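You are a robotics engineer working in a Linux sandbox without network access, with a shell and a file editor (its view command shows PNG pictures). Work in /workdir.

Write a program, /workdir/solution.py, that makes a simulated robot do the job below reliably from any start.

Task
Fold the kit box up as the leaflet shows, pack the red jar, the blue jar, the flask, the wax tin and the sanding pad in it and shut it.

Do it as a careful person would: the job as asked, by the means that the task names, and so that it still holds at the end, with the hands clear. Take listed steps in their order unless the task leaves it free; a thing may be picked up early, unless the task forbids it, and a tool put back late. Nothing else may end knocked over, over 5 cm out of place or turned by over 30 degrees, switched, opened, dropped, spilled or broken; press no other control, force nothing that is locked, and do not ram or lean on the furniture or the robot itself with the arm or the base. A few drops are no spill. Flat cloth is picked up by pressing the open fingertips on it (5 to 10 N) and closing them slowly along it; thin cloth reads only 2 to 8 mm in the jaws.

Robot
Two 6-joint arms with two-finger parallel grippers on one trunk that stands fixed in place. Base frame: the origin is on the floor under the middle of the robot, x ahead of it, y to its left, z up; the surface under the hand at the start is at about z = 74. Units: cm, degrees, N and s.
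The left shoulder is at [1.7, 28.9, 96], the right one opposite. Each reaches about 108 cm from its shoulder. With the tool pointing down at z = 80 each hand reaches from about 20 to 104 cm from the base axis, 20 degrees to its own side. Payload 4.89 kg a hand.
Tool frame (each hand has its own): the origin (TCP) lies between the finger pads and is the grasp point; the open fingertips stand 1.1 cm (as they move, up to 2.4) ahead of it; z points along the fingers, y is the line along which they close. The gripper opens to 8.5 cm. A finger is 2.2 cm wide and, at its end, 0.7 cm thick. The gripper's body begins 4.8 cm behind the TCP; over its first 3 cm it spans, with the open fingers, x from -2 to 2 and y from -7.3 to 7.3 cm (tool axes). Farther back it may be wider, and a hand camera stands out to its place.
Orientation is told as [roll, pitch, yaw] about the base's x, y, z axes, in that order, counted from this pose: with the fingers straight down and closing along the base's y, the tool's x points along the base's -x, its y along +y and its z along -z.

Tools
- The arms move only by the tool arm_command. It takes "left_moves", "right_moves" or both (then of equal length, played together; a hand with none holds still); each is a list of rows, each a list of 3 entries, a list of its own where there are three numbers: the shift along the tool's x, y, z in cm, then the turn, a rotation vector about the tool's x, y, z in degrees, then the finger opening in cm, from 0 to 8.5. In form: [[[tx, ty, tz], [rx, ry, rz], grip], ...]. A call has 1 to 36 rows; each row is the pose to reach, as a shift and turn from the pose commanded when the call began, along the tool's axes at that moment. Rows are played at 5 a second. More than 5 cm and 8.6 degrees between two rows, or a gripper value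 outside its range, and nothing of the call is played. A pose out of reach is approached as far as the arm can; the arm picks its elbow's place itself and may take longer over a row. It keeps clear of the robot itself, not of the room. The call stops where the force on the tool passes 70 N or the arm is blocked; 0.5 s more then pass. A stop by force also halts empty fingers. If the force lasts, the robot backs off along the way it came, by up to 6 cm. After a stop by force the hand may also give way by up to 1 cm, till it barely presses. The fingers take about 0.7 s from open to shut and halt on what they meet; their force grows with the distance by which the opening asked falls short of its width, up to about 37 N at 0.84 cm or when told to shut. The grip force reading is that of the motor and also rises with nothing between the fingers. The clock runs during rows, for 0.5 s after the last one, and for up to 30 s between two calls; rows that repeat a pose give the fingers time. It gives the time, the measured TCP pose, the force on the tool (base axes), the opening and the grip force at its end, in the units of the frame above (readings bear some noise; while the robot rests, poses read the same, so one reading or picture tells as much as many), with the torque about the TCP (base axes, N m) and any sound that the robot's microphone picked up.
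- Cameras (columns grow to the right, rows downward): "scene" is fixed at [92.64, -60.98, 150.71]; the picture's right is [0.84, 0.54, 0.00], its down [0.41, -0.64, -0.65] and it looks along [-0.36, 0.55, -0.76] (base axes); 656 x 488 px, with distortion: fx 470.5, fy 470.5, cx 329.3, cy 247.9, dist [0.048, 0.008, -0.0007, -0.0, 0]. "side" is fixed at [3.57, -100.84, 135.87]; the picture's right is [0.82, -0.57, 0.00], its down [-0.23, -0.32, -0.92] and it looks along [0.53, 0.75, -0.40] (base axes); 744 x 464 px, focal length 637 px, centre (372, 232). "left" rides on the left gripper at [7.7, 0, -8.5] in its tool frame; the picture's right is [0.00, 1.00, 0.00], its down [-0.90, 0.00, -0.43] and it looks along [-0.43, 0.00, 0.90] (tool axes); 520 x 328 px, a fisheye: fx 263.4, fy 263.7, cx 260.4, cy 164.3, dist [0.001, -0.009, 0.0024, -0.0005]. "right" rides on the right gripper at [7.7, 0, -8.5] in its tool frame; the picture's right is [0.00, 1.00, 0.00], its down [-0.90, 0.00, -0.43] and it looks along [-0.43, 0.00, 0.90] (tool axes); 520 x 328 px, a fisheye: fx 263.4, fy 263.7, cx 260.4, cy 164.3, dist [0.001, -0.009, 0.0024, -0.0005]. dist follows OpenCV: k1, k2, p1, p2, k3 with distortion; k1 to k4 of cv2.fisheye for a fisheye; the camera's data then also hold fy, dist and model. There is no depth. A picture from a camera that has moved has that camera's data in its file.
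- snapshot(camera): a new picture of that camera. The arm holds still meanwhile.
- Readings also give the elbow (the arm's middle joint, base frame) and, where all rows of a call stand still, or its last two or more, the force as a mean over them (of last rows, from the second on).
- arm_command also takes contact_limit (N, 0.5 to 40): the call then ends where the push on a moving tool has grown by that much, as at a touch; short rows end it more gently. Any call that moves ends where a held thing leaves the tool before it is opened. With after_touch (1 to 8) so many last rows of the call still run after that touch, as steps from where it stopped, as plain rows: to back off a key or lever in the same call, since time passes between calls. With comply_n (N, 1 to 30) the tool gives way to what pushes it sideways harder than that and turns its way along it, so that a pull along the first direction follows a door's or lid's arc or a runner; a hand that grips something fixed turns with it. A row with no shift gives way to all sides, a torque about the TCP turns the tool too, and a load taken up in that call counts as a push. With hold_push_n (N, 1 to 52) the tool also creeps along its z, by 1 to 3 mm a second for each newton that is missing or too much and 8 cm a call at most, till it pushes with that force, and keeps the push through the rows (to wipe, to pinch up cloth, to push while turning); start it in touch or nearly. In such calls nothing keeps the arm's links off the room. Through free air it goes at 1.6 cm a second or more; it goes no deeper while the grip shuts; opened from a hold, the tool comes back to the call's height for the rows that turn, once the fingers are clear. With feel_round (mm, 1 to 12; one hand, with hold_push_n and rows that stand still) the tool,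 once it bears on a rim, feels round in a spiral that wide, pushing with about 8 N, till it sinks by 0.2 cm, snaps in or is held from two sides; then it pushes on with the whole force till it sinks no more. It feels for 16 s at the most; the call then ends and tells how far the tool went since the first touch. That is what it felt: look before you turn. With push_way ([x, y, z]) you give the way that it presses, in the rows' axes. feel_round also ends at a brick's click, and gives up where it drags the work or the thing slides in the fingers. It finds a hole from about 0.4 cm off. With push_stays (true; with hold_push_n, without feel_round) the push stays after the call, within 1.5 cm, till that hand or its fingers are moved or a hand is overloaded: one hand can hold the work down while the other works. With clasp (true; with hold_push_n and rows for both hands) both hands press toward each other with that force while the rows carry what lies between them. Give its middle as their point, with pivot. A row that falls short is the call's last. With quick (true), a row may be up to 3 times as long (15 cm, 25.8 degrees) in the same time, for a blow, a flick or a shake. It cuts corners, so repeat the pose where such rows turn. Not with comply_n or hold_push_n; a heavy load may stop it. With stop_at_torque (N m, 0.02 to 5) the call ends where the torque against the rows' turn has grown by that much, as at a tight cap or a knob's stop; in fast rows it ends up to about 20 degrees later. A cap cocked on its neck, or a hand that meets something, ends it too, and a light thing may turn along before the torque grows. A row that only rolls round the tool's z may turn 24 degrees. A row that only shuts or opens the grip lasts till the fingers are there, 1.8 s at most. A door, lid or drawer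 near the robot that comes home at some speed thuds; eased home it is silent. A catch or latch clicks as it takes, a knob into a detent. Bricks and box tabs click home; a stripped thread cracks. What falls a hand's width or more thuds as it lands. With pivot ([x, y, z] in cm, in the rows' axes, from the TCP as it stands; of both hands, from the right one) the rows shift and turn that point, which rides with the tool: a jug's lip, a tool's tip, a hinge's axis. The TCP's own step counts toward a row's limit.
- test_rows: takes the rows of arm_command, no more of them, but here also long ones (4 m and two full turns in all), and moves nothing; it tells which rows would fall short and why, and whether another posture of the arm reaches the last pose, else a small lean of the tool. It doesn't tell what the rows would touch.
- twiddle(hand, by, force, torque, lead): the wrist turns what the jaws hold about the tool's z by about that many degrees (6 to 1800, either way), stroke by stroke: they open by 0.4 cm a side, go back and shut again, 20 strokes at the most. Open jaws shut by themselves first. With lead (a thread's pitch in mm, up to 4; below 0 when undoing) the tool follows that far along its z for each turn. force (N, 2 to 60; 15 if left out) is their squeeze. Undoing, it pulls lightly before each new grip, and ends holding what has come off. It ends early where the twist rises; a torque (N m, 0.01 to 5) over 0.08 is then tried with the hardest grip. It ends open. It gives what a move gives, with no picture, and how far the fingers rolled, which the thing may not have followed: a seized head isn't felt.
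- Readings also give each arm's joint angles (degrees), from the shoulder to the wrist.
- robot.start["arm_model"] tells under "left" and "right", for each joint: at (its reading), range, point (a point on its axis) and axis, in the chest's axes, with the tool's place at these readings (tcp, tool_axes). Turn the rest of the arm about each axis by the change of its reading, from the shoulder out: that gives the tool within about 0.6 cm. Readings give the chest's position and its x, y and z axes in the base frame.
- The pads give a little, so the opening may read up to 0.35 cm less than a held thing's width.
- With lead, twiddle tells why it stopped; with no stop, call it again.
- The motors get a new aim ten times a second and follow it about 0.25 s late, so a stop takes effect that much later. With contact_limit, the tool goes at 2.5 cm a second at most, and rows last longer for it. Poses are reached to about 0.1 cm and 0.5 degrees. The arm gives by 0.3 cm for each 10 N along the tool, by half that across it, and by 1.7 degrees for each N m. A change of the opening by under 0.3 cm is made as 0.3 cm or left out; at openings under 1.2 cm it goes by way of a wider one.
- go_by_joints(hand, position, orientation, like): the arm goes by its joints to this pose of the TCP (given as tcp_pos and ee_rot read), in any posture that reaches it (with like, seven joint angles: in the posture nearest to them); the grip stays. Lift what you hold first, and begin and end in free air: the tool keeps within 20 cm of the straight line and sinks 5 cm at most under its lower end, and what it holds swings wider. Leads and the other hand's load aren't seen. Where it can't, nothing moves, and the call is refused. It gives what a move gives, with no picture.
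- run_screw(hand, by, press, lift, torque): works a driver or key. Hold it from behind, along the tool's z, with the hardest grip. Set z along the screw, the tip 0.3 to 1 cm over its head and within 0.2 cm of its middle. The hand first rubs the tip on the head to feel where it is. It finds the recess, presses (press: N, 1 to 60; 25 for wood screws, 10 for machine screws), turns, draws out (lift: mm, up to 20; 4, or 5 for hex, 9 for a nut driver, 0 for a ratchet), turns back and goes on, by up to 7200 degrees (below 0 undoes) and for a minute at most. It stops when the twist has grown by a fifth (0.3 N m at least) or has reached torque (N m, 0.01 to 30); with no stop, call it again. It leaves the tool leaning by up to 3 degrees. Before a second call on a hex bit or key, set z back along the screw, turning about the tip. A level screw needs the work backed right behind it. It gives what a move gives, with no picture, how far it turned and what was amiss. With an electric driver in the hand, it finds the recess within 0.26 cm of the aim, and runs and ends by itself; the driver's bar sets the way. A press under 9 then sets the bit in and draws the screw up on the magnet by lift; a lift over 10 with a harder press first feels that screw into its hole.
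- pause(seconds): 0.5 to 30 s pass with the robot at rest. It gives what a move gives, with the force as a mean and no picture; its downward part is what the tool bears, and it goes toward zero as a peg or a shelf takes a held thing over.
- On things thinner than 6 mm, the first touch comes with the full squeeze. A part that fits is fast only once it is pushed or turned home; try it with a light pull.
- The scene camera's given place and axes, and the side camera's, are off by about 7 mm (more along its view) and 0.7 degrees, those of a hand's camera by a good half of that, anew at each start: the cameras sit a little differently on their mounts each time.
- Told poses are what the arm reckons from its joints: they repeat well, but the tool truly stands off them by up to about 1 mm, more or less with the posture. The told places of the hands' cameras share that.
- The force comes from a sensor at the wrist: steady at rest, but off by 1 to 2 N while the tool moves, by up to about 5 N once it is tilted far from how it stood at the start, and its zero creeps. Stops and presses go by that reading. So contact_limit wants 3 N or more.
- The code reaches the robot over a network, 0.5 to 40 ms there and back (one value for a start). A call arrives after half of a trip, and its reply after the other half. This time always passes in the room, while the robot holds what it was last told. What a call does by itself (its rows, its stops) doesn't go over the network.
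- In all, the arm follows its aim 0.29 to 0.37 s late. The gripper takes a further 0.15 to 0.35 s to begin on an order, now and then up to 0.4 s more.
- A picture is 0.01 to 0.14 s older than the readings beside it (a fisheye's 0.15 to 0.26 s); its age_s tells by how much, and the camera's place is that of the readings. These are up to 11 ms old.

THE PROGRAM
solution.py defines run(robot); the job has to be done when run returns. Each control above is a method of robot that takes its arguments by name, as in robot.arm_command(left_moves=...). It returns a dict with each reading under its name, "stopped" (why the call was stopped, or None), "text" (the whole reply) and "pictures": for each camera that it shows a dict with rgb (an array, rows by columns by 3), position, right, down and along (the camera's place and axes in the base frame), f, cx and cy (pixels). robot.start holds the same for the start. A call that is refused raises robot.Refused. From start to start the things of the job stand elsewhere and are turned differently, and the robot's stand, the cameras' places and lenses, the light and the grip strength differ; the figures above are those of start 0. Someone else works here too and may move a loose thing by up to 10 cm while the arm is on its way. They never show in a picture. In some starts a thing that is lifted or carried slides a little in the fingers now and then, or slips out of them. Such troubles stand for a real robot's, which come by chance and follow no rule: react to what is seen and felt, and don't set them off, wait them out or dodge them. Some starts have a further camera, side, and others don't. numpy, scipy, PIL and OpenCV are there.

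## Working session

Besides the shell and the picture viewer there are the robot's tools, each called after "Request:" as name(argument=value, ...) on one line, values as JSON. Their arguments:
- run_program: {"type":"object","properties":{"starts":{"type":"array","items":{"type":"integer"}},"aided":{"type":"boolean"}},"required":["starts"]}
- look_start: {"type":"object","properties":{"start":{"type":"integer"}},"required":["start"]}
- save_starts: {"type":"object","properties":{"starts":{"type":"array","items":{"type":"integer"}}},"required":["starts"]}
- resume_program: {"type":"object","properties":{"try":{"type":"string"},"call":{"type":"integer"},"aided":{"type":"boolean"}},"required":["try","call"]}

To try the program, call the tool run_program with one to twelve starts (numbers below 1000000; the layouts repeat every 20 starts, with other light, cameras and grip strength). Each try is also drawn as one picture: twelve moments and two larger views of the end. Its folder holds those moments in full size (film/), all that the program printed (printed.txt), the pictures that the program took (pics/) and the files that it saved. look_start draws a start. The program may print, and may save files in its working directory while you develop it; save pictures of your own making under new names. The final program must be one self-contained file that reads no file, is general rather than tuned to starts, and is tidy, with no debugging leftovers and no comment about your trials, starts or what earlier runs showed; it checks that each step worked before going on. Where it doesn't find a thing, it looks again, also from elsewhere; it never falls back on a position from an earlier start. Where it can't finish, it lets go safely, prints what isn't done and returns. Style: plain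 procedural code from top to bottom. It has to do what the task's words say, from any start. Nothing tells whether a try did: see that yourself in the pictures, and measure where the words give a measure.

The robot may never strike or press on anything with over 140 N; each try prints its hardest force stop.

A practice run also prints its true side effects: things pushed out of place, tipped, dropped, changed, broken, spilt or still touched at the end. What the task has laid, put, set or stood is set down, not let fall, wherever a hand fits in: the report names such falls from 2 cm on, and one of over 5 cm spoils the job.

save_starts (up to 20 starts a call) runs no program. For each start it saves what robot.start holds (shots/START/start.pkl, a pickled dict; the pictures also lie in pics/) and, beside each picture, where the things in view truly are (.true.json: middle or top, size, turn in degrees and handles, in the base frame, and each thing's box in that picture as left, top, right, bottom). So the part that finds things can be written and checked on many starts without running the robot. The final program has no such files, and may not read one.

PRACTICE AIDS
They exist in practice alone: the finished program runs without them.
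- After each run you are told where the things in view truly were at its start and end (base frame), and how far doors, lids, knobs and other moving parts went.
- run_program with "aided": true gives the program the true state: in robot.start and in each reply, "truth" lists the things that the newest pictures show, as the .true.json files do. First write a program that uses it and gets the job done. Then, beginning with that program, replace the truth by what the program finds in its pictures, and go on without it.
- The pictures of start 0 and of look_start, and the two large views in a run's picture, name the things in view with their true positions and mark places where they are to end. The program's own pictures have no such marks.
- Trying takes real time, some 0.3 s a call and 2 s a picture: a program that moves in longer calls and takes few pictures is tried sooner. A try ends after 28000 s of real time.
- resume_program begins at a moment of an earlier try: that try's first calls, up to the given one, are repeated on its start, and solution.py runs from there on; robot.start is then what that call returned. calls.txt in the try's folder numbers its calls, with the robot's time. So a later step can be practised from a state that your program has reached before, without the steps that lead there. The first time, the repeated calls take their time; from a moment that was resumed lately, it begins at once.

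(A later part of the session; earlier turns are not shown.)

```bash
cd /workdir && cat runs/038_start1/log.txt | cut -c1-220
```

```text
t22 survey [64.66 -5.33 -7.45] box [64.6 -5.5 -7. ] tilt 0 
t37 take_hold red jar right True lean 0 gap 4.4
t47 set_down right True [ 59. -41.   0.]
  t55 look6 err [ 0.09  0.17 -0.41] 
  t66 look7 err [ 0.02  0.08 -0.35] 
    . t78 near side 6 11.1 0.59 -0.31 
    . t79 near side 14 11.4 0.72 -0.31 
    . t80 near side 22 14.1 0.83 -0.31 
    . t81 near side 30 12.0 0.83 -0.31 
   t87 STOP stopped in row 25 (right hand): the force on the tool passed its limit at 70 N (the readings are fro
Trying to raise the sides: the arm met something: stopped in row 25 (right hand): the force on the tool passed its limit at 70 N (the readings are from after the stop); the commanded pose is now the measured one.
   t92 right short [-0.03 -0.1   1.37]
  t100 look8 err [0.01 0.06 0.16] nbe:-5/-5 ns:74/73 nfe:3/-5 fbe:0/0 fs:0/0
  t105 look9 err [0.02 0.09 0.19] nbe:-6/-5 ns:74/73 fbe:1/0 fs:-1/0
  t119 look10 err [0.06 0.09 0.24] 
    . t128 far side 6 12.5 0.57 -0.08 
    . t129 far side 14 12.5 0.64 -0.08 
    . t131 far side 22 11.9 0.70 -0.08 
    . t132 far side 30 10.4 0.80 -0.08 
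  t150 look11 err [0.06 0.09 0.39] fs:88/88
  t173 look12 err [0.06 0.08 0.32] nbe:84/83
  t194 look13 err [0.05 0.07 0.3 ] fbe:86/86
t194 carry_out raise the sides box [65.6 -5.5 -9. ] tilt 0 fbe=86 ffe=-22 fs=81 nbe=83 nfe=-5 ns=70
  t199 look14 err [0.02 0.13 0.1 ] 
  t210 look15 err [ 0.07  0.17 -0.08] 
  t230 look16 err [ 0.09  0.16 -0.4 ] nfe:86/86
  t249 look17 err [ 0.01  0.28 -0.52] ffe:88/88
    . t284 top crease [-0.6 -6.7  2.9] 0.24 
  t306 look18 err [0.11 0.2  0.43] front:42/42 ns:94/73
   t324 STOP stopped in row 2 (right hand): the held thing left the tool; the commanded pose is now the measured 
   t326 STOP stopped in row 1 (right hand): the held thing left the tool; the commanded pose is now the measured 
    . t336 pinched tip [ 0.03 -7.81  1.8 ] F [3.6 0.6 5. ] g 5.92 inner=10 top=93 front=78
    . t348 press 0 8 tip [ 0.03 -7.66  7.01] F [0.7 0.4 7.8] g 0.0 inner=9 top=81 front=64
    . t350 press 0 28 tip [-0.   -7.55  5.78] F [-4.4 -0.4 26.3] g 0.0 inner=11 top=98 front=61
    . t356 press -5.3 8 tip [-5.21 -7.61  7.02] F [0.1 0.1 7. ] g 0.0 inner=9 top=82 front=64
    . t358 press -5.3 28 tip [-5.23 -7.48  5.81] F [-4.2 -0.8 24.9] g 0.0 inner=11 top=98 front=61
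    . t364 press 5.3 8 tip [ 5.42 -7.57  7.01] F [0.3 0.7 7.7] g 0.0 inner=9 top=82 front=64
    . t366 press 5.3 28 tip [ 5.42 -7.43  5.8 ] F [-3.2  2.3 25.9] g 0.0 inner=10 top=98 front=61
  t370 look19 err [0.12 0.22 0.45] nbe:72/83 inner:87/5 top:90/68 front:51/52 ns:94/73 nfe:79/86
   t385 STOP stopped in row 7 (right hand): the held thing left the tool; the commanded pose is now the measured 
   t389 STOP stopped in row 2 (right hand): the held thing left the tool; the commanded pose is now the measured 
   t391 STOP stopped in row 2 (right hand): the held thing left the tool; the commanded pose is now the measured 
    . t398 pinched tip [ 0.03 -7.79  1.85] F [1.7 1.7 4.8] g 6.2 inner=11 top=94 front=74
   t406 STOP stopped in row 2 (right hand): the held thing left the tool; the commanded pose is now the measured 
    . t412 press 0 8 tip [ 0.01 -7.71  6.75] F [-0.7 -3.   8.8] g 0.92 inner=7 top=96 front=45
    . t414 press 0 28 tip [-0.02 -7.75  5.62] F [-5.9 -5.6 26.6] g 0.96 inner=7 top=112 front=38
   t416 STOP stopped in row 4 (right hand): the held thing left the tool; the commanded pose is now the measured 
    . t420 press -5.3 8 tip [-5.28 -7.53  6.06] F [-0.2  0.4  3. ] g 0.0 inner=10 top=110 front=29
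    . t422 press -5.3 28 tip [-5.26 -7.53  5.73] F [-4.6 -0.5 26.7] g 0.0 inner=10 top=113 front=29
    . t429 press 5.3 8 tip [ 5.35 -7.66  4.19] F [ 0.1 -0.3  0.4] g 0.0 inner=4 top=65 front=46
    . t431 press 5.3 28 tip [ 5.25 -7.52  1.22] F [-6.7  3.8 20.9] g 0.0 inner=4 top=62 front=36
  t437 look20 err [ 0.24  0.15 -0.18] nbe:70/83 inner:86/3 top:89/61 front:41/41 ns:98/73
   t456 STOP stopped in row 2 (right hand): the held thing left the tool; the commanded pose is now the measured 
   t458 STOP stopped in row 1 (right hand): the held thing left the tool; the commanded pose is now the measured 
   t460 STOP stopped in row 2 (right hand): the held thing left the tool; the commanded pose is now the measured 
   t461 STOP stopped in row 1 (right hand): the held thing left the tool; the commanded pose is now the measured 
    . t468 pinched tip [ 0.01 -7.77  1.83] F [1.4 1.1 5.2] g 6.0 inner=10 top=95 front=75
    . t481 press 0 8 tip [-0.02 -7.6   6.76] F [-0.6 -3.2  7.9] g 0.72 inner=5 top=100 front=43
    . t483 press 0 28 tip [ 0.01 -7.38  5.91] F [-5.  -0.8 28.9] g 0.0 inner=10 top=110 front=37
   t484 STOP stopped in row 3 (right hand): the held thing left the tool; the commanded pose is now the measured 
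    . t490 press -5.3 8 tip [-5.21 -7.67  5.38] F [ 3.1 -1.8  6.2] g 0.0 inner=3 top=65 front=41
    . t492 press -5.3 28 tip [-4.46 -7.63  4.81] F [17.7 -8.9 23.2] g 0.0 inner=4 top=65 front=38
    . t499 press 5.3 8 tip [ 5.27 -7.56  5.24] F [-2.2  1.2  4.2] g 0.0 inner=4 top=64 front=41
    . t501 press 5.3 28 tip [ 5.31 -7.44  4.76] F [-6.1  3.  26.9] g 0.0 inner=4 top=64 front=40
  t505 look21 err [0.13 0.18 0.19] nbe:70/83 inner:88/4 top:91/64 front:40/41 ns:94/73 nfe:89/84
   t520 STOP stopped in row 7 (right hand): the held thing left the tool; the commanded pose is now the measured 
   t525 STOP stopped in row 2 (right hand): the held thing left the tool; the commanded pose is now the measured 
   t527 STOP stopped in row 2 (right hand): the held thing left the tool; the commanded pose is now the measured 
   t528 STOP stopped in row 1 (right hand): the held thing left the tool; the commanded pose is now the measured 
    . t536 pinched tip [ 0.02 -7.84  1.86] F [1.8 1.1 4.8] g 6.12 inner=10 top=94 front=75
    . t548 press 0 8 tip [-0.01 -7.4   6.36] F [0.3 0.3 5.8] g 0.0 inner=8 top=106 front=39
    . t550 press 0 28 tip [-0.02 -7.32  5.93] F [-2.5 -0.1 28.8] g 0.0 inner=9 top=110 front=38
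   t552 STOP stopped in row 3 (right hand): the held thing left the tool; the commanded pose is now the measured 
    . t557 press -5.3 8 tip [-5.1  -7.57  5.37] F [ 3.2 -1.1  6.9] g 0.0 inner=4 top=66 front=44
    . t559 press -5.3 28 tip [-4.4  -7.55  4.82] F [16.6 -8.3 24.7] g 0.0 inner=4 top=71 front=38
    . t565 press 5.3 8 tip [ 5.17 -7.66  5.26] F [-2.9  1.2  5.8] g 0.0 inner=4 top=65 front=41
   t567 STOP stopped in row 7 (right hand): the force on the tool passed its limit at 70 N (the readings are from
Trying to build the front wall: the arm met something: stopped in row 7 (right hand): the force on the tool passed its limit at 70 N (the readings are from after the stop); the commanded pose is now the measured one.
   t569 left short [-0.05  0.12  1.31]
  t578 look22 err [0.01 0.19 0.01] inner:88/4 top:91/64 front:41/41 nfe:85/85 ffe:88/88
  t583 look23 err [0.07 0.14 0.07] inner:86/4 top:89/64 front:42/41 nfe:86/85 ffe:88/88
  t596 look24 err [ 0.11  0.19 -0.16] inner:87/4 top:91/64
   t607 STOP stopped in row 12 (right hand): the held thing left the tool; the commanded pose is now the measured
   t615 STOP stopped in row 2 (right hand): the held thing left the tool; the commanded pose is now the measured 
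   t618 STOP stopped in row 2 (right hand): the held thing left the tool; the commanded pose is now the measured 
   t619 STOP stopped in row 1 (right hand): the held thing left the tool; the commanded pose is now the measured 
    . t626 pinched tip [ 0.07 -7.73  1.76] F [0.2 1.3 5.1] g 6.12 inner=10 top=94 front=75
    . t639 press 0 8 tip [-0.01 -7.59  6.29] F [0.1 0.6 5.7] g 0.0 inner=8 top=107 front=37
    . t641 press 0 28 tip [-0.01 -7.52  5.91] F [-4.3 -0.2 26.4] g 0.0 inner=10 top=111 front=36
   t642 STOP stopped in row 3 (right hand): the held thing left the tool; the commanded pose is now the measured 
    . t648 press -5.3 8 tip [-5.1  -7.64  5.43] F [ 4.1 -2.7  7.7] g 0.0 inner=4 top=65 front=44
    . t650 press -5.3 28 tip [-4.42 -7.56  4.97] F [15.5 -7.2 24.9] g 0.0 inner=4 top=69 front=39
    . t656 press 5.3 8 tip [ 5.26 -7.57  4.89] F [-2.5  0.3 10.5] g 0.0 inner=4 top=65 front=39
    . t658 press 5.3 28 tip [ 5.15 -7.42  4.78] F [-9.9  2.8 28.9] g 0.0 inner=4 top=65 front=39
  t663 look25 err [ 0.07  0.21 -0.43] inner:84/4 top:88/65 front:41/41 ffe:91/84
   t679 STOP stopped in row 7 (right hand): the held thing left the tool; the commanded pose is now the measured 
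   t683 STOP stopped in row 2 (right hand): the held thing left the tool; the commanded pose is now the measured 
   t685 STOP stopped in row 1 (right hand): the held thing left the tool; the commanded pose is now the measured 
   t687 STOP stopped in row 2 (right hand): the held thing left the tool; the commanded pose is now the measured 
   t688 STOP stopped in row 1 (right hand): the held thing left the tool; the commanded pose is now the measured 
   t689 STOP stopped in row 1 (right hand): the held thing left the tool; the commanded pose is now the measured 
    . t697 pinched tip [-0.03 -7.84  1.81] F [1.9 0.8 5. ] g 6.12 inner=10 top=94 front=75
    . t709 press 0 8 tip [-0.08 -7.64  6.27] F [-0.1 -0.1  3.5] g 0.0 inner=8 top=108 front=36
    . t711 press 0 28 tip [-0.06 -7.47  5.91] F [-5.2  0.2 27.1] g 0.0 inner=10 top=111 front=36
   t712 STOP stopped in row 3 (right hand): the held thing left the tool; the commanded pose is now the measured 
    . t718 press -5.3 8 tip [-5.11 -7.59  5.41] F [ 3.3 -1.5  7. ] g 0.0 inner=4 top=65 front=43
    . t720 press -5.3 28 tip [-4.39 -7.56  4.85] F [16.  -9.6 25.7] g 0.0 inner=4 top=70 front=38
    . t726 press 5.3 8 tip [ 5.28 -7.56  4.91] F [-0.4 -0.1  3.8] g 0.0 inner=4 top=64 front=40
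    . t728 press 5.3 28 tip [ 5.17 -7.38  4.79] F [-9.6  2.7 27.3] g 0.0 inner=4 top=64 front=40
  t733 look26 err [ 0.08  0.15 -0.47] inner:87/4 top:91/64 front:42/41 ffe:93/84
   t748 STOP stopped in row 7 (right hand): the held thing left the tool; the commanded pose is now the measured 
   t751 STOP stopped in row 2 (right hand): the held thing left the tool; the commanded pose is now the measured 
    . t761 pinched tip [-0.06 -7.8   1.97] F [0.2 2.  5. ] g 6.84 inner=10 top=94 front=75
    . t774 press 0 8 tip [-0.02 -7.63  6.33] F [0.2 0.5 3.7] g 0.0 inner=8 top=108 front=36
    . t776 press 0 28 tip [-0.01 -7.52  5.87] F [-5.7 -0.4 26.8] g 0.0 inner=10 top=111 front=35
   t777 STOP stopped in row 3 (right hand): the held thing left the tool; the commanded pose is now the measured 
    . t783 press -5.3 8 tip [-5.07 -7.6   5.38] F [ 3.5 -1.8  7.7] g 0.0 inner=4 top=65 front=42
    . t785 press -5.3 28 tip [-4.42 -7.54  4.9 ] F [15.8 -9.  24.9] g 0.0 inner=4 top=69 front=39
    . t791 press 5.3 8 tip [ 5.24 -7.52  5.25] F [-3.6  1.1  5.4] g 0.0 inner=4 top=65 front=41
    . t793 press 5.3 28 tip [ 5.25 -7.31  4.69] F [-7.2  5.6 28. ] g 0.0 inner=4 top=65 front=40
  t797 look27 err [ 0.03  0.06 -0.48] inner:87/4 top:90/64 front:43/41 nfe:91/84 ffe:94/84
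   t813 STOP stopped in row 7 (right hand): the held thing left the tool; the commanded pose is now the measured 
   t816 STOP stopped in row 2 (right hand): the held thing left the tool; the commanded pose is now the measured 
   t818 STOP stopped in row 1 (right hand): the held thing left the tool; the commanded pose is now the measured 
   t820 STOP stopped in row 2 (right hand): the held thing left the tool; the commanded pose is now the measured 
   t821 STOP stopped in row 1 (right hand): the held thing left the tool; the commanded pose is now the measured 
   t823 STOP stopped in row 1 (right hand): the held thing left the tool; the commanded pose is now the measured 
    . t831 pinched tip [-0.  -7.7  1.8] F [1.  1.6 5. ] g 6.2 inner=10 top=94 front=75
    . t843 press 0 8 tip [ 0.   -7.54  6.14] F [0.1 0.3 3.1] g 0.0 inner=9 top=109 front=35
    . t845 press 0 28 tip [ 0.   -7.53  5.84] F [-5.8 -0.2 27.9] g 0.0 inner=10 top=111 front=34
   t846 STOP stopped in row 3 (right hand): the held thing left the tool; the commanded pose is now the measured 
    . t852 press -5.3 8 tip [-5.12 -7.56  5.39] F [ 3.2 -2.5  6.4] g 0.0 inner=4 top=65 front=42
    . t854 press -5.3 28 tip [-4.36 -7.55  4.83] F [15.7 -7.9 24. ] g 0.0 inner=4 top=70 front=37
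    . t860 press 5.3 8 tip [ 5.23 -7.62  5.27] F [-2.9  0.9  5.9] g 0.0 inner=4 top=65 front=41
    . t862 press 5.3 28 tip [ 5.21 -7.61  5.15] F [-10.3  -1.   29.7] g 0.0 inner=4 top=65 front=41
  t866 look28 err [ 0.09  0.15 -0.49] inner:87/4 top:90/65 front:41/41 ffe:93/88
Trying to build the front wall: the tabs of the front wall do not click home.
  t875 look29 err [ 0.04  0.17 -0.44] inner:-2/4 top:39/65 front:42/41 nfe:83/84 ffe:88/88
  t881 look30 err [ 0.07  0.13 -0.42] top:38/65 front:43/41 nfe:84/84 ffe:88/88
  t894 look31 err [0.11 0.18 0.39] top:39/65
   t912 STOP stopped in row 2 (right hand): the held thing left the tool; the commanded pose is now the measured 
   t914 STOP stopped in row 2 (right hand): the held thing left the tool; the commanded pose is now the measured 
   t915 STOP stopped in row 1 (right hand): the held thing left the tool; the commanded pose is now the measured 
   t917 STOP stopped in row 1 (right hand): the held thing left the tool; the commanded pose is now the measured 
    . t925 pinched tip [-0.   -7.84  1.88] F [0.8 2.5 5.1] g 6.16 inner=10 top=94 front=76
    . t937 press 0 8 tip [-0.02 -7.73  6.65] F [-4.1 -1.8  7.2] g 0.68 inner=5 top=101 front=42
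    . t939 press 0 28 tip [ 0.09 -7.5   5.88] F [-3.3 -0.2 26.6] g 0.0 inner=9 top=111 front=36
   t941 STOP stopped in row 3 (right hand): the held thing left the tool; the commanded pose is now the measured 
    . t946 press -5.3 8 tip [-5.08 -7.62  5.44] F [ 3.4 -2.2  6.6] g 0.0 inner=4 top=65 front=44
    . t948 press -5.3 28 tip [-4.36 -7.52  4.94] F [17.2 -8.2 25. ] g 0.0 inner=4 top=70 front=39
    . t955 press 5.3 8 tip [ 5.16 -7.58  5.26] F [-3.3  1.   6.6] g 0.0 inner=4 top=65 front=41
    . t957 press 5.3 28 tip [ 5.27 -7.36  4.69] F [-7.5  2.9 28.8] g 0.0 inner=4 top=65 front=40
  t962 look32 err [0.11 0.24 0.13] inner:84/4 top:88/64 front:41/41 ffe:93/84
   t977 STOP stopped in row 7 (right hand): the held thing left the tool; the commanded pose is now the measured 
   t980 STOP stopped in row 2 (right hand): the held thing left the tool; the commanded pose is now the measured 
    . t990 pinched tip [ 0.03 -7.73  2.12] F [1.2 2.1 4.4] g 6.8 inner=10 top=94 front=76
    . t1002 press 0 8 tip [-0.02 -7.65  6.27] F [-0.7  1.   5.4] g 0.0 inner=8 top=108 front=36
    . t1004 press 0 28 tip [-0.01 -7.48  5.92] F [-6.   1.6 27.2] g 0.0 inner=10 top=110 front=36
   t1006 STOP stopped in row 3 (right hand): the held thing left the tool; the commanded pose is now the measured 
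    . t1011 press -5.3 8 tip [-5.09 -7.57  5.4 ] F [ 2.8 -1.7  7.1] g 0.0 inner=4 top=67 front=44
    . t1013 press -5.3 28 tip [-4.39 -7.57  4.87] F [16.4 -9.  25.9] g 0.0 inner=4 top=73 front=39
    . t1019 press 5.3 8 tip [ 5.15 -7.59  5.23] F [-4.   2.2  6.7] g 0.0 inner=4 top=65 front=41
    . t1021 press 5.3 28 tip [ 5.18 -7.42  4.69] F [-7.4  5.7 26.5] g 0.0 inner=4 top=65 front=40
  t1026 look33 err [0.06 0.22 0.09] inner:85/4 top:89/64 front:41/41 ffe:91/84
   t1046 STOP stopped in row 2 (right hand): the held thing left the tool; the commanded pose is now the measured 
   t1047 STOP stopped in row 1 (right hand): the held thing left the tool; the commanded pose is now the measured 
    . t1054 pinched tip [ 0.03 -7.76  1.81] F [-0.8  1.4  4.5] g 6.12 inner=10 top=95 front=74
    . t1067 press 0 8 tip [ 0.05 -7.54  6.29] F [0.1 0.9 5.8] g 0.0 inner=9 top=107 front=37
    . t1069 press 0 28 tip [ 0.06 -7.34  5.95] F [-5.2  0.8 26.8] g 0.0 inner=10 top=110 front=37
   t1070 STOP stopped in row 3 (right hand): the held thing left the tool; the commanded pose is now the measured 
    . t1076 press -5.3 8 tip [-5.13 -7.51  5.4 ] F [ 2.8 -1.7  7.2] g 0.0 inner=4 top=66 front=44
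    . t1078 press -5.3 28 tip [-4.39 -7.49  4.83] F [17.3 -8.9 25.8] g 0.0 inner=4 top=71 front=38
    . t1084 press 5.3 8 tip [ 5.22 -7.55  4.9 ] F [-2.4 -0.3  4.4] g 0.0 inner=4 top=65 front=40
    . t1086 press 5.3 28 tip [ 5.14 -7.4   4.76] F [-10.9   2.9  29.4] g 0.0 inner=4 top=65 front=40
  t1090 look34 err [0.08 0.16 0.04] inner:88/4 top:91/65 front:42/41 ffe:92/84
   t1107 STOP stopped in row 2 (right hand): the held thing left the tool; the commanded pose is now the measured 
    . t1117 pinched tip [ 0.02 -7.74  2.09] F [-0.4  2.3  4.3] g 6.84 inner=10 top=94 front=76
    . t1130 press 0 8 tip [ 0.06 -7.63  6.33] F [-0.6  0.7  5.3] g 0.0 inner=8 top=108 front=36
    . t1132 press 0 28 tip [ 0.08 -7.49  5.89] F [-4.3  0.1 28.9] g 0.0 inner=10 top=111 front=35
   t1133 STOP stopped in row 3 (right hand): the held thing left the tool; the commanded pose is now the measured 
    . t1138 press -5.3 8 tip [-5.08 -7.53  5.39] F [ 3.4 -2.7  6.9] g 0.0 inner=4 top=65 front=43
    . t1140 press -5.3 28 tip [-4.35 -7.54  4.82] F [16.4 -9.1 24.8] g 0.0 inner=4 top=70 front=38
    . t1146 press 5.3 8 tip [ 5.21 -7.57  5.29] F [-3.8  1.2  6.7] g 0.0 inner=4 top=65 front=41
   t1148 STOP stopped in row 5 (right hand): the force on the tool passed its limit at 70 N (the readings are from
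Trying to build the front wall: the arm met something: stopped in row 5 (right hand): the force on the tool passed its limit at 70 N (the readings are from after the stop); the commanded pose is now the measured one.
   t1150 left short [-0.01  0.12  1.24]
  t1159 look35 err [0.01 0.18 0.2 ] inner:86/4 top:90/65 front:40/41 nfe:84/84 ffe:88/88
  t1164 look36 err [0.05 0.1  0.3 ] inner:86/4 top:90/65 front:42/41 nfe:85/84 ffe:88/88
  t1177 look37 err [0.12 0.17 0.15] inner:84/4 top:88/65
   t1197 STOP stopped in row 2 (right hand): the held thing left the tool; the commanded pose is now the measured 
   t1199 STOP stopped in row 1 (right hand): the held thing left the tool; the commanded pose is now the measured 
   t1200 STOP stopped in row 1 (right hand): the held thing left the tool; the commanded pose is now the measured 
    . t1207 pinched tip [ 0.03 -7.75  1.86] F [1.8 0.6 5. ] g 6.0 inner=10 top=95 front=75
   t1215 STOP stopped in row 2 (right hand): the held thing left the tool; the commanded pose is now the measured 
    . t1220 press 0 8 tip [ 0.02 -7.53  6.3 ] F [0.  0.6 5.3] g 0.0 inner=8 top=107 front=37
    . t1222 press 0 28 tip [ 0.04 -7.44  5.9 ] F [-2.8 -0.2 26.5] g 0.0 inner=10 top=111 front=36
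   t1224 STOP stopped in row 3 (right hand): the held thing left the tool; the commanded pose is now the measured 
    . t1229 press -5.3 8 tip [-5.11 -7.56  5.39] F [ 3.3 -2.   7.2] g 0.0 inner=4 top=65 front=43
    . t1231 press -5.3 28 tip [-4.41 -7.51  4.87] F [17.3 -9.  26.2] g 0.0 inner=4 top=70 front=38
    . t1238 press 5.3 8 tip [ 5.26 -7.47  4.81] F [-3.1  0.8  7.2] g 0.0 inner=4 top=65 front=40
    . t1240 press 5.3 28 tip [ 5.19 -7.32  4.67] F [-10.3   2.5  27.9] g 0.0 inner=4 top=65 front=40
  t1244 look38 err [ 0.08  0.24 -0.11] inner:86/4 top:90/64 front:40/41
   t1260 STOP stopped in row 7 (right hand): the held thing left the tool; the commanded pose is now the measured 
   t1262 STOP stopped in row 2 (right hand): the held thing left the tool; the commanded pose is now the measured 
    . t1272 pinched tip [-0.03 -7.74  2.04] F [0.6 1.7 4.8] g 6.8 inner=10 top=94 front=77
    . t1285 press 0 8 tip [-0.01 -7.74  6.74] F [-1.4 -2.3  8.2] g 0.68 inner=5 top=100 front=42
    . t1287 press 0 28 tip [ 0.02 -7.48  5.91] F [-2.6 -0.5 28.1] g 0.0 inner=10 top=111 front=36
   t1288 STOP stopped in row 3 (right hand): the held thing left the tool; the commanded pose is now the measured 
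    . t1294 press -5.3 8 tip [-5.14 -7.55  5.4 ] F [ 3.4 -0.8  7. ] g 0.0 inner=4 top=65 front=44
    . t1296 press -5.3 28 tip [-4.39 -7.54  4.85] F [15.8 -8.  24.8] g 0.0 inner=4 top=70 front=38
    . t1302 press 5.3 8 tip [ 5.17 -7.59  5.22] F [-3.   1.7  6.4] g 0.0 inner=4 top=65 front=41
    . t1304 press 5.3 28 tip [ 5.28 -7.38  4.71] F [-6.7  3.1 27.6] g 0.0 inner=4 top=65 front=39
  t1308 look39 err [ 0.11  0.2  -0.17] inner:85/4 top:89/65 front:41/41
   t1324 STOP stopped in row 7 (right hand): the held thing left the tool; the commanded pose is now the measured 
   t1328 STOP stopped in row 2 (right hand): the held thing left the tool; the commanded pose is now the measured 
   t1330 STOP stopped in row 2 (right hand): the held thing left the tool; the commanded pose is now the measured 
   t1331 STOP stopped in row 1 (right hand): the held thing left the tool; the commanded pose is now the measured 
   t1333 STOP stopped in row 2 (right hand): the held thing left the tool; the commanded pose is now the measured 
   t1335 STOP stopped in row 1 (right hand): the held thing left the tool; the commanded pose is now the measured 
   t1336 STOP stopped in row 1 (right hand): the held thing left the tool; the commanded pose is now the measured 
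   t1337 STOP stopped in row 1 (right hand): the held thing left the tool; the commanded pose is now the measured 
    . t1344 pinched tip [ 0.01 -7.79  1.81] F [0.3 1.1 5. ] g 5.92 inner=10 top=95 front=74
    . t1357 press 0 8 tip [-0.01 -7.68  6.7 ] F [-0.2 -3.5  7.6] g 0.64 inner=5 top=101 front=42
    . t1359 press 0 28 tip [ 0.02 -7.5   5.87] F [-6.  -0.2 28.6] g 0.0 inner=10 top=111 front=35
   t1360 STOP stopped in row 3 (right hand): the held thing left the tool; the commanded pose is now the measured 
    . t1366 press -5.3 8 tip [-5.14 -7.59  5.43] F [ 4.3 -1.9  7.1] g 0.0 inner=4 top=65 front=42
    . t1368 press -5.3 28 tip [-4.44 -7.57  4.9 ] F [16.5 -7.4 25.1] g 0.0 inner=4 top=69 front=38
    . t1374 press 5.3 8 tip [ 5.31 -7.49  4.89] F [-4.1  1.3  9.9] g 0.0 inner=4 top=65 front=39
    . t1376 press 5.3 28 tip [ 5.23 -7.37  4.79] F [-9.6  2.7 27. ] g 0.0 inner=4 top=65 front=39
  t1380 look40 err [ 0.06  0.23 -0.19] inner:85/4 top:89/65 front:41/41 ffe:92/83
   t1399 STOP stopped in row 2 (right hand): the held thing left the tool; the commanded pose is now the measured 
   t1400 STOP stopped in row 1 (right hand): the held thing left the tool; the commanded pose is now the measured 
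   t1402 STOP stopped in row 1 (right hand): the held thing left the tool; the commanded pose is now the measured 
   t1403 STOP stopped in row 1 (right hand): the held thing left the tool; the commanded pose is now the measured 
   t1405 STOP stopped in row 1 (right hand): the held thing left the tool; the commanded pose is now the measured 
    . t1412 pinched tip [ 0.02 -7.69  1.77] F [0.3 1.7 5. ] g 6.24 inner=12 top=93 front=77
    . t1424 press 0 8 tip [ 0.01 -7.49  6.35] F [-0.3  0.7  5.1] g 0.0 inner=10 top=105 front=38
    . t1426 press 0 28 tip [ 0.01 -7.43  5.92] F [-4.   0.2 26.3] g 0.0 inner=11 top=109 front=36
   t1428 STOP stopped in row 3 (right hand): the held thing left the tool; the commanded pose is now the measured 
    . t1433 press -5.3 8 tip [-5.07 -7.58  5.36] F [ 3.2 -0.6  7.1] g 0.0 inner=6 top=66 front=43
    . t1435 press -5.3 28 tip [-4.39 -7.54  4.83] F [16.2 -7.9 24.7] g 0.0 inner=6 top=72 front=38
    . t1442 press 5.3 8 tip [ 5.16 -7.6   5.24] F [-3.9  1.2  7.7] g 0.0 inner=6 top=65 front=41
    . t1444 press 5.3 28 tip [ 5.28 -7.39  4.69] F [-8.2  5.8 29. ] g 0.0 inner=6 top=65 front=39
  t1448 look41 err [ 0.05  0.16 -0.26] inner:87/6 top:91/64 front:42/41 ffe:92/84
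Trying to build the front wall: the tabs of the front wall do not click home.
t1452 carry_out TROUBLE could not build the front wall ['[-0.42  7.21 24.05] F[-0.2  1.9  2.2]', '[ 0.59 -9.83 23.89] F[-0.3  0.  -0.3]'] box [ 65.6  -4.2 -21. ] tilt 0 fbe=85 ffe=84 fs=88 front=41 inner=6 nbe=83 nfe=85 
Giving up: could not build the front wall. Still to do: build the front wall, fold the edges of the lid, raise the back wall, pack the box, shut the box.
```

```bash
cd /workdir && for s in 6 11; do echo "== $s"; head -60 runs/038_start$s/log.txt | cut -c1-220; done
```

```text
== 6
t24 survey [63.16 -9.95  2.16] box [63.1 -9.9  2. ] tilt 0 
t40 take_hold blue jar right True lean 0 gap 4.37
t51 set_down right True [ 62. -46.   0.]
  t58 look6 err [ 0.09 -0.05  0.2 ] 
  t70 look7 err [ 0.13 -0.06  0.2 ] nbe:5/0 front:-5/0 ns:-5/0
   t80 STOP stopped in row 1 (right hand): the force on the tool passed its limit at 70 N (the readings are from
Trying to raise the sides: the arm met something: stopped in row 1 (right hand): the force on the tool passed its limit at 70 N (the readings are from after the stop); the commanded pose is now the measured one.
   t85 right short [-0.12 -0.12  1.42]
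  t93 look8 err [ 0.1  -0.02 -0.47] nbe:-6/0 fbe:0/0 fs:-1/0 ns:15/0
  t99 look9 err [ 0.15 -0.01 -0.46] nbe:-5/0 nfe:-7/0 fbe:1/0 fs:-1/0 ns:26/0
  t113 look10 err [ 0.17 -0.02 -0.37] nbe:-5/0 nfe:-10/0 front:-6/0 ns:27/0
    . t125 near side 6 13.4 0.64 -0.21 
    . t126 near side 14 13.3 0.67 -0.21 
    . t127 near side 22 12.7 0.70 -0.21 
    . t128 near side 30 13.5 0.75 -0.21 
  t148 look11 err [ 0.15 -0.07  0.05] ns:90/90
    . t159 far side 6 12.7 0.67 -0.22 
    . t160 far side 14 14.0 0.73 -0.22 
    . t161 far side 22 10.8 0.73 -0.22 
    . t162 far side 30 10.9 0.87 -0.22 
  t181 look12 err [ 0.04 -0.06  0.04] ffe:-28/0 fbe:-20/0 fs:34/18
    . t192 far side 6 11.8 0.63 -0.53 
    . t194 far side 14 11.2 0.72 -0.53 
    . t195 far side 22 9.6 0.85 -0.53 
    . t196 far side 30 6.2 1.04 -0.53 
  t214 look13 err [ 0.11 -0.06  0.32] fs:89/89
  t237 look14 err [ 0.14 -0.09  0.28] nbe:87/87
  t259 look15 err [ 0.13 -0.1   0.24] fbe:88/88
t259 carry_out raise the sides box [ 63.7 -10.    1. ] tilt 0 fbe=88 ffe=-27 fs=81 nbe=87 nfe=-30 ns=82
  t264 look16 err [ 0.12 -0.02  0.11] 
  t276 look17 err [ 0.04  0.05 -0.03] 
  t296 look18 err [ 0.07  0.01 -0.3 ] nfe:88/88
  t315 look19 err [ 0.1   0.12 -0.45] ffe:89/88
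    . t353 top crease [ 0.8 -5.5  2.5] 0.03 
  t375 look20 err [0.04 0.05 0.4 ] front:42/42
    . t401 pinched tip [ 0.03 -7.98  1.24] F [ 1.2 -0.2  7.3] g 0.91 inner=108 top=72 front=90
   t410 heard: click, click
    . t410 press 0 8 tip [-0.01 -7.57  5.84] F [-1.2  2.3  8. ] g 0.0 inner=98 top=81 front=90
    . t412 press 0 28 tip [-0.01 -7.53  5.66] F [-6.8  0.4 28.5] g 0.0 inner=84 top=95 front=90
  t417 look21 err [0.07 0.15 0.3 ] front:88/90
t417 carry_out build the front wall box [ 63.9 -10.2   0. ] tilt 0 fbe=88 ffe=90 fs=90 front=90 inner=84 nbe=87 nfe=90 ns=91 top=95
  t422 look22 err [0.14 0.02 0.47] top:89/95
  t436 look23 err [0.17 0.01 0.62] top:89/95
    . t446 near wing 6 11.9 0.57 -0.28 
    . t447 near wing 14 13.6 0.67 -0.28 
    . t448 near wing 22 12.0 0.69 -0.28 
    . t450 near wing 30 12.0 0.77 -0.28 
  t468 look24 err [ 0.15 -0.06 -0.11] nw:98/96 top:90/95
    . t478 far wing 6 13.2 0.55 -0.10 
    . t479 far wing 14 14.4 0.59 -0.10 
    . t480 far wing 22 10.5 0.59 -0.10 
    . t481 far wing 30 13.5 0.74 -0.10 
  t499 look25 err [ 0.04 -0.06 -0.07] top:90/95 fw:97/97
    . t508 flap 6 13.3 0.56 -0.09 
    . t509 flap 14 15.0 0.59 -0.09 
    . t510 flap 22 12.9 0.59 -0.09 
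    . t511 flap 30 13.3 0.64 -0.09 
  t521 look26 err [ 0.02  0.02 -0.12] flap:56/57
t521 carry_out fold the edges of the lid box [ 64.  -10.1   0. ] tilt 0 fbe=88 ffe=90 fs=90 fw=97 flap=57 front=90 inner=84 nbe=87 nfe=90 ns=91 nw=96 top=95
   t527 right short [-0.29 -0.22 -1.03]
== 11
t22 survey [ 54.4  -17.53  32.89] box [ 54.3 -17.5  33. ] tilt 0 
t43 drag_blank goal [ 54.5 -18.    0. ] got [ 54.63 -17.85  16.13] box [ 54.5 -17.8  16. ] tilt 0 
t63 drag_blank goal [ 54.5 -18.    0. ] got [ 54.73 -17.93   7.55] box [ 54.6 -17.8   7. ] tilt 0 
t82 take_hold flask right False lean None gap 5.44
t86 take_hold flask right False lean None gap 8.53
t97 take_hold flask right True lean 0 gap 3.6
t108 set_down right True [ 68. -49.   0.]
  t116 look10 err [ 0.13 -0.12  0.54] 
  t128 look11 err [ 0.14 -0.11  0.64] front:-5/0 nbe:5/0
   t138 STOP stopped in row 1 (right hand): the force on the tool passed its limit at 70 N (the readings are from
Trying to raise the sides: the arm met something: stopped in row 1 (right hand): the force on the tool passed its limit at 70 N (the readings are from after the stop); the commanded pose is now the measured one.
   t143 right short [-0.12  0.07  1.41]
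  t150 look12 err [ 0.24 -0.05 -0.03] fbe:3/0 top:5/-0 fs:-2/0 ns:6/0 nbe:-2/0
  t158 look13 err [ 0.14 -0.06 -0.1 ] fbe:1/0 fs:-1/0 ns:-3/0 nbe:2/0
  t172 look14 err [ 0.05 -0.06 -0.02] 
   t182 STOP stopped in row 2 (right hand): the force on the tool passed its limit at 70 N (the readings are from
Trying to raise the sides: the arm met something: stopped in row 2 (right hand): the force on the tool passed its limit at 70 N (the readings are from after the stop); the commanded pose is now the measured one.
   t188 right short [-0.13  0.01  1.42]
  t195 look15 err [ 0.21 -0.07  0.15] fbe:3/0 top:5/-0 fs:-2/0 ns:4/0 nbe:-0/0
  t201 look16 err [ 0.13 -0.08  0.11] fbe:2/0 fs:-1/0 ns:-2/0 nbe:2/0
  t216 look17 err [ 0.13 -0.07  0.19] front:-5/0
    . t226 near side 6 13.2 0.58 -0.29 
    . t228 near side 14 11.7 0.62 -0.29 
    . t229 near side 22 11.7 0.72 -0.29 
    . t230 near side 30 13.1 0.82 -0.29 
  t249 look18 err [ 0.03 -0.16  0.48] ns:89/89
    . t260 far side 6 14.2 0.65 -0.25 
    . t261 far side 14 11.6 0.65 -0.25 
    . t263 far side 22 12.2 0.75 -0.25 
    . t264 far side 30 10.7 0.83 -0.25 
  t283 look19 err [ 0.13 -0.13  0.66] fs:87/87
  t306 look20 err [ 0.07 -0.13 -0.02] nbe:89/88
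  t328 look21 err [ 0.12 -0.19  0.25] fbe:88/88
t328 carry_out raise the sides box [ 55.7 -18.2   5. ] tilt 0 fbe=88 ffe=-18 fs=79 nbe=88 nfe=-27 ns=82
  t333 look22 err [ 0.1  -0.14  0.11] 
  t345 look23 err [ 0.06 -0.04 -0.07] 
  t364 look24 err [ 0.16 -0.12 -0.25] nfe:87/86
  t385 look25 err [ 0.05  0.07 -0.35] ffe:88/88
    . t421 top crease [ 0.7 -6.4  2.9] 0.08 
  t444 look26 err [0.12 0.05 0.58] front:44/44
   t458 STOP stopped in row 20 (right hand): the held thing left the tool; the commanded pose is now the measured
    . t470 pinched tip [ 0.08 -7.88  1.38] F [ 0.9 -2.9  4.8] g 0.94 inner=109 top=71 front=90
   t478 heard: click, click
    . t478 press 0 8 tip [ 0.01 -7.58  5.88] F [ 0.9 -0.4  8.1] g 0.0 inner=99 top=80 front=90
    . t480 press 0 28 tip [ 0.04 -7.55  5.72] F [-6.   0.7 29.7] g 0.0 inner=88 top=92 front=90
  t484 look27 err [0.04 0.03 0.38] front:88/90
t484 carry_out build the front wall box [ 55.8 -18.4   4. ] tilt 0 fbe=88 ffe=90 fs=89 front=90 inner=87 nbe=88 nfe=90 ns=90 top=92
  t490 look28 err [ 0.12 -0.03  0.57] 
  t504 look29 err [ 0.08 -0.06  0.6 ] 
    . t513 near wing 6 9.2 0.55 -0.10 
    . t514 near wing 14 11.3 0.76 -0.10 
    . t516 near wing 22 11.7 0.88 -0.10 
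    . t517 near wing 30 13.2 0.98 -0.10 
  t534 look30 err [ 0.18 -0.04 -0.03] nw:19/15
    . t544 near wing 6 11.5 0.63 -0.25 
    . t546 near wing 14 10.4 0.74 -0.25 
    . t547 near wing 22 9.8 0.90 -0.25 
    . t548 near wing 30 9.0 1.08 -0.25 
  t565 look31 err [ 0.21 -0.03  0.89] nw:97/96
    . t575 far wing 6 11.9 0.62 -0.03 
```

```bash
cd /workdir && ls runs/038_start6 | head -8; grep -n -E ' (6[0-9]|7[0-9]|8[0-5])\.[0-9]+ s' runs/038_start6/calls.txt | cut -c1-330 | head -24
```

```text
calls.txt
film
film.png
log.txt
look001.pkl
look002.pkl
look003.pkl
look004.pkl
39:39 60.5 s arm_command
40:40 64.0 s arm_command
41:41 66.1 s arm_command
42:42 68.5 s arm_command
43:43 69.7 s pause
44:44 69.7 s snapshot
45:45 73.0 s arm_command
46:46 75.0 s arm_command
47:47 76.7 s arm_command
48:48 77.8 s arm_command
49:49 79.1 s arm_command
50:50 80.2 s arm_command
51:51 81.9 s arm_command
52:52 83.4 s arm_command
53:53 85.1 s arm_command
```

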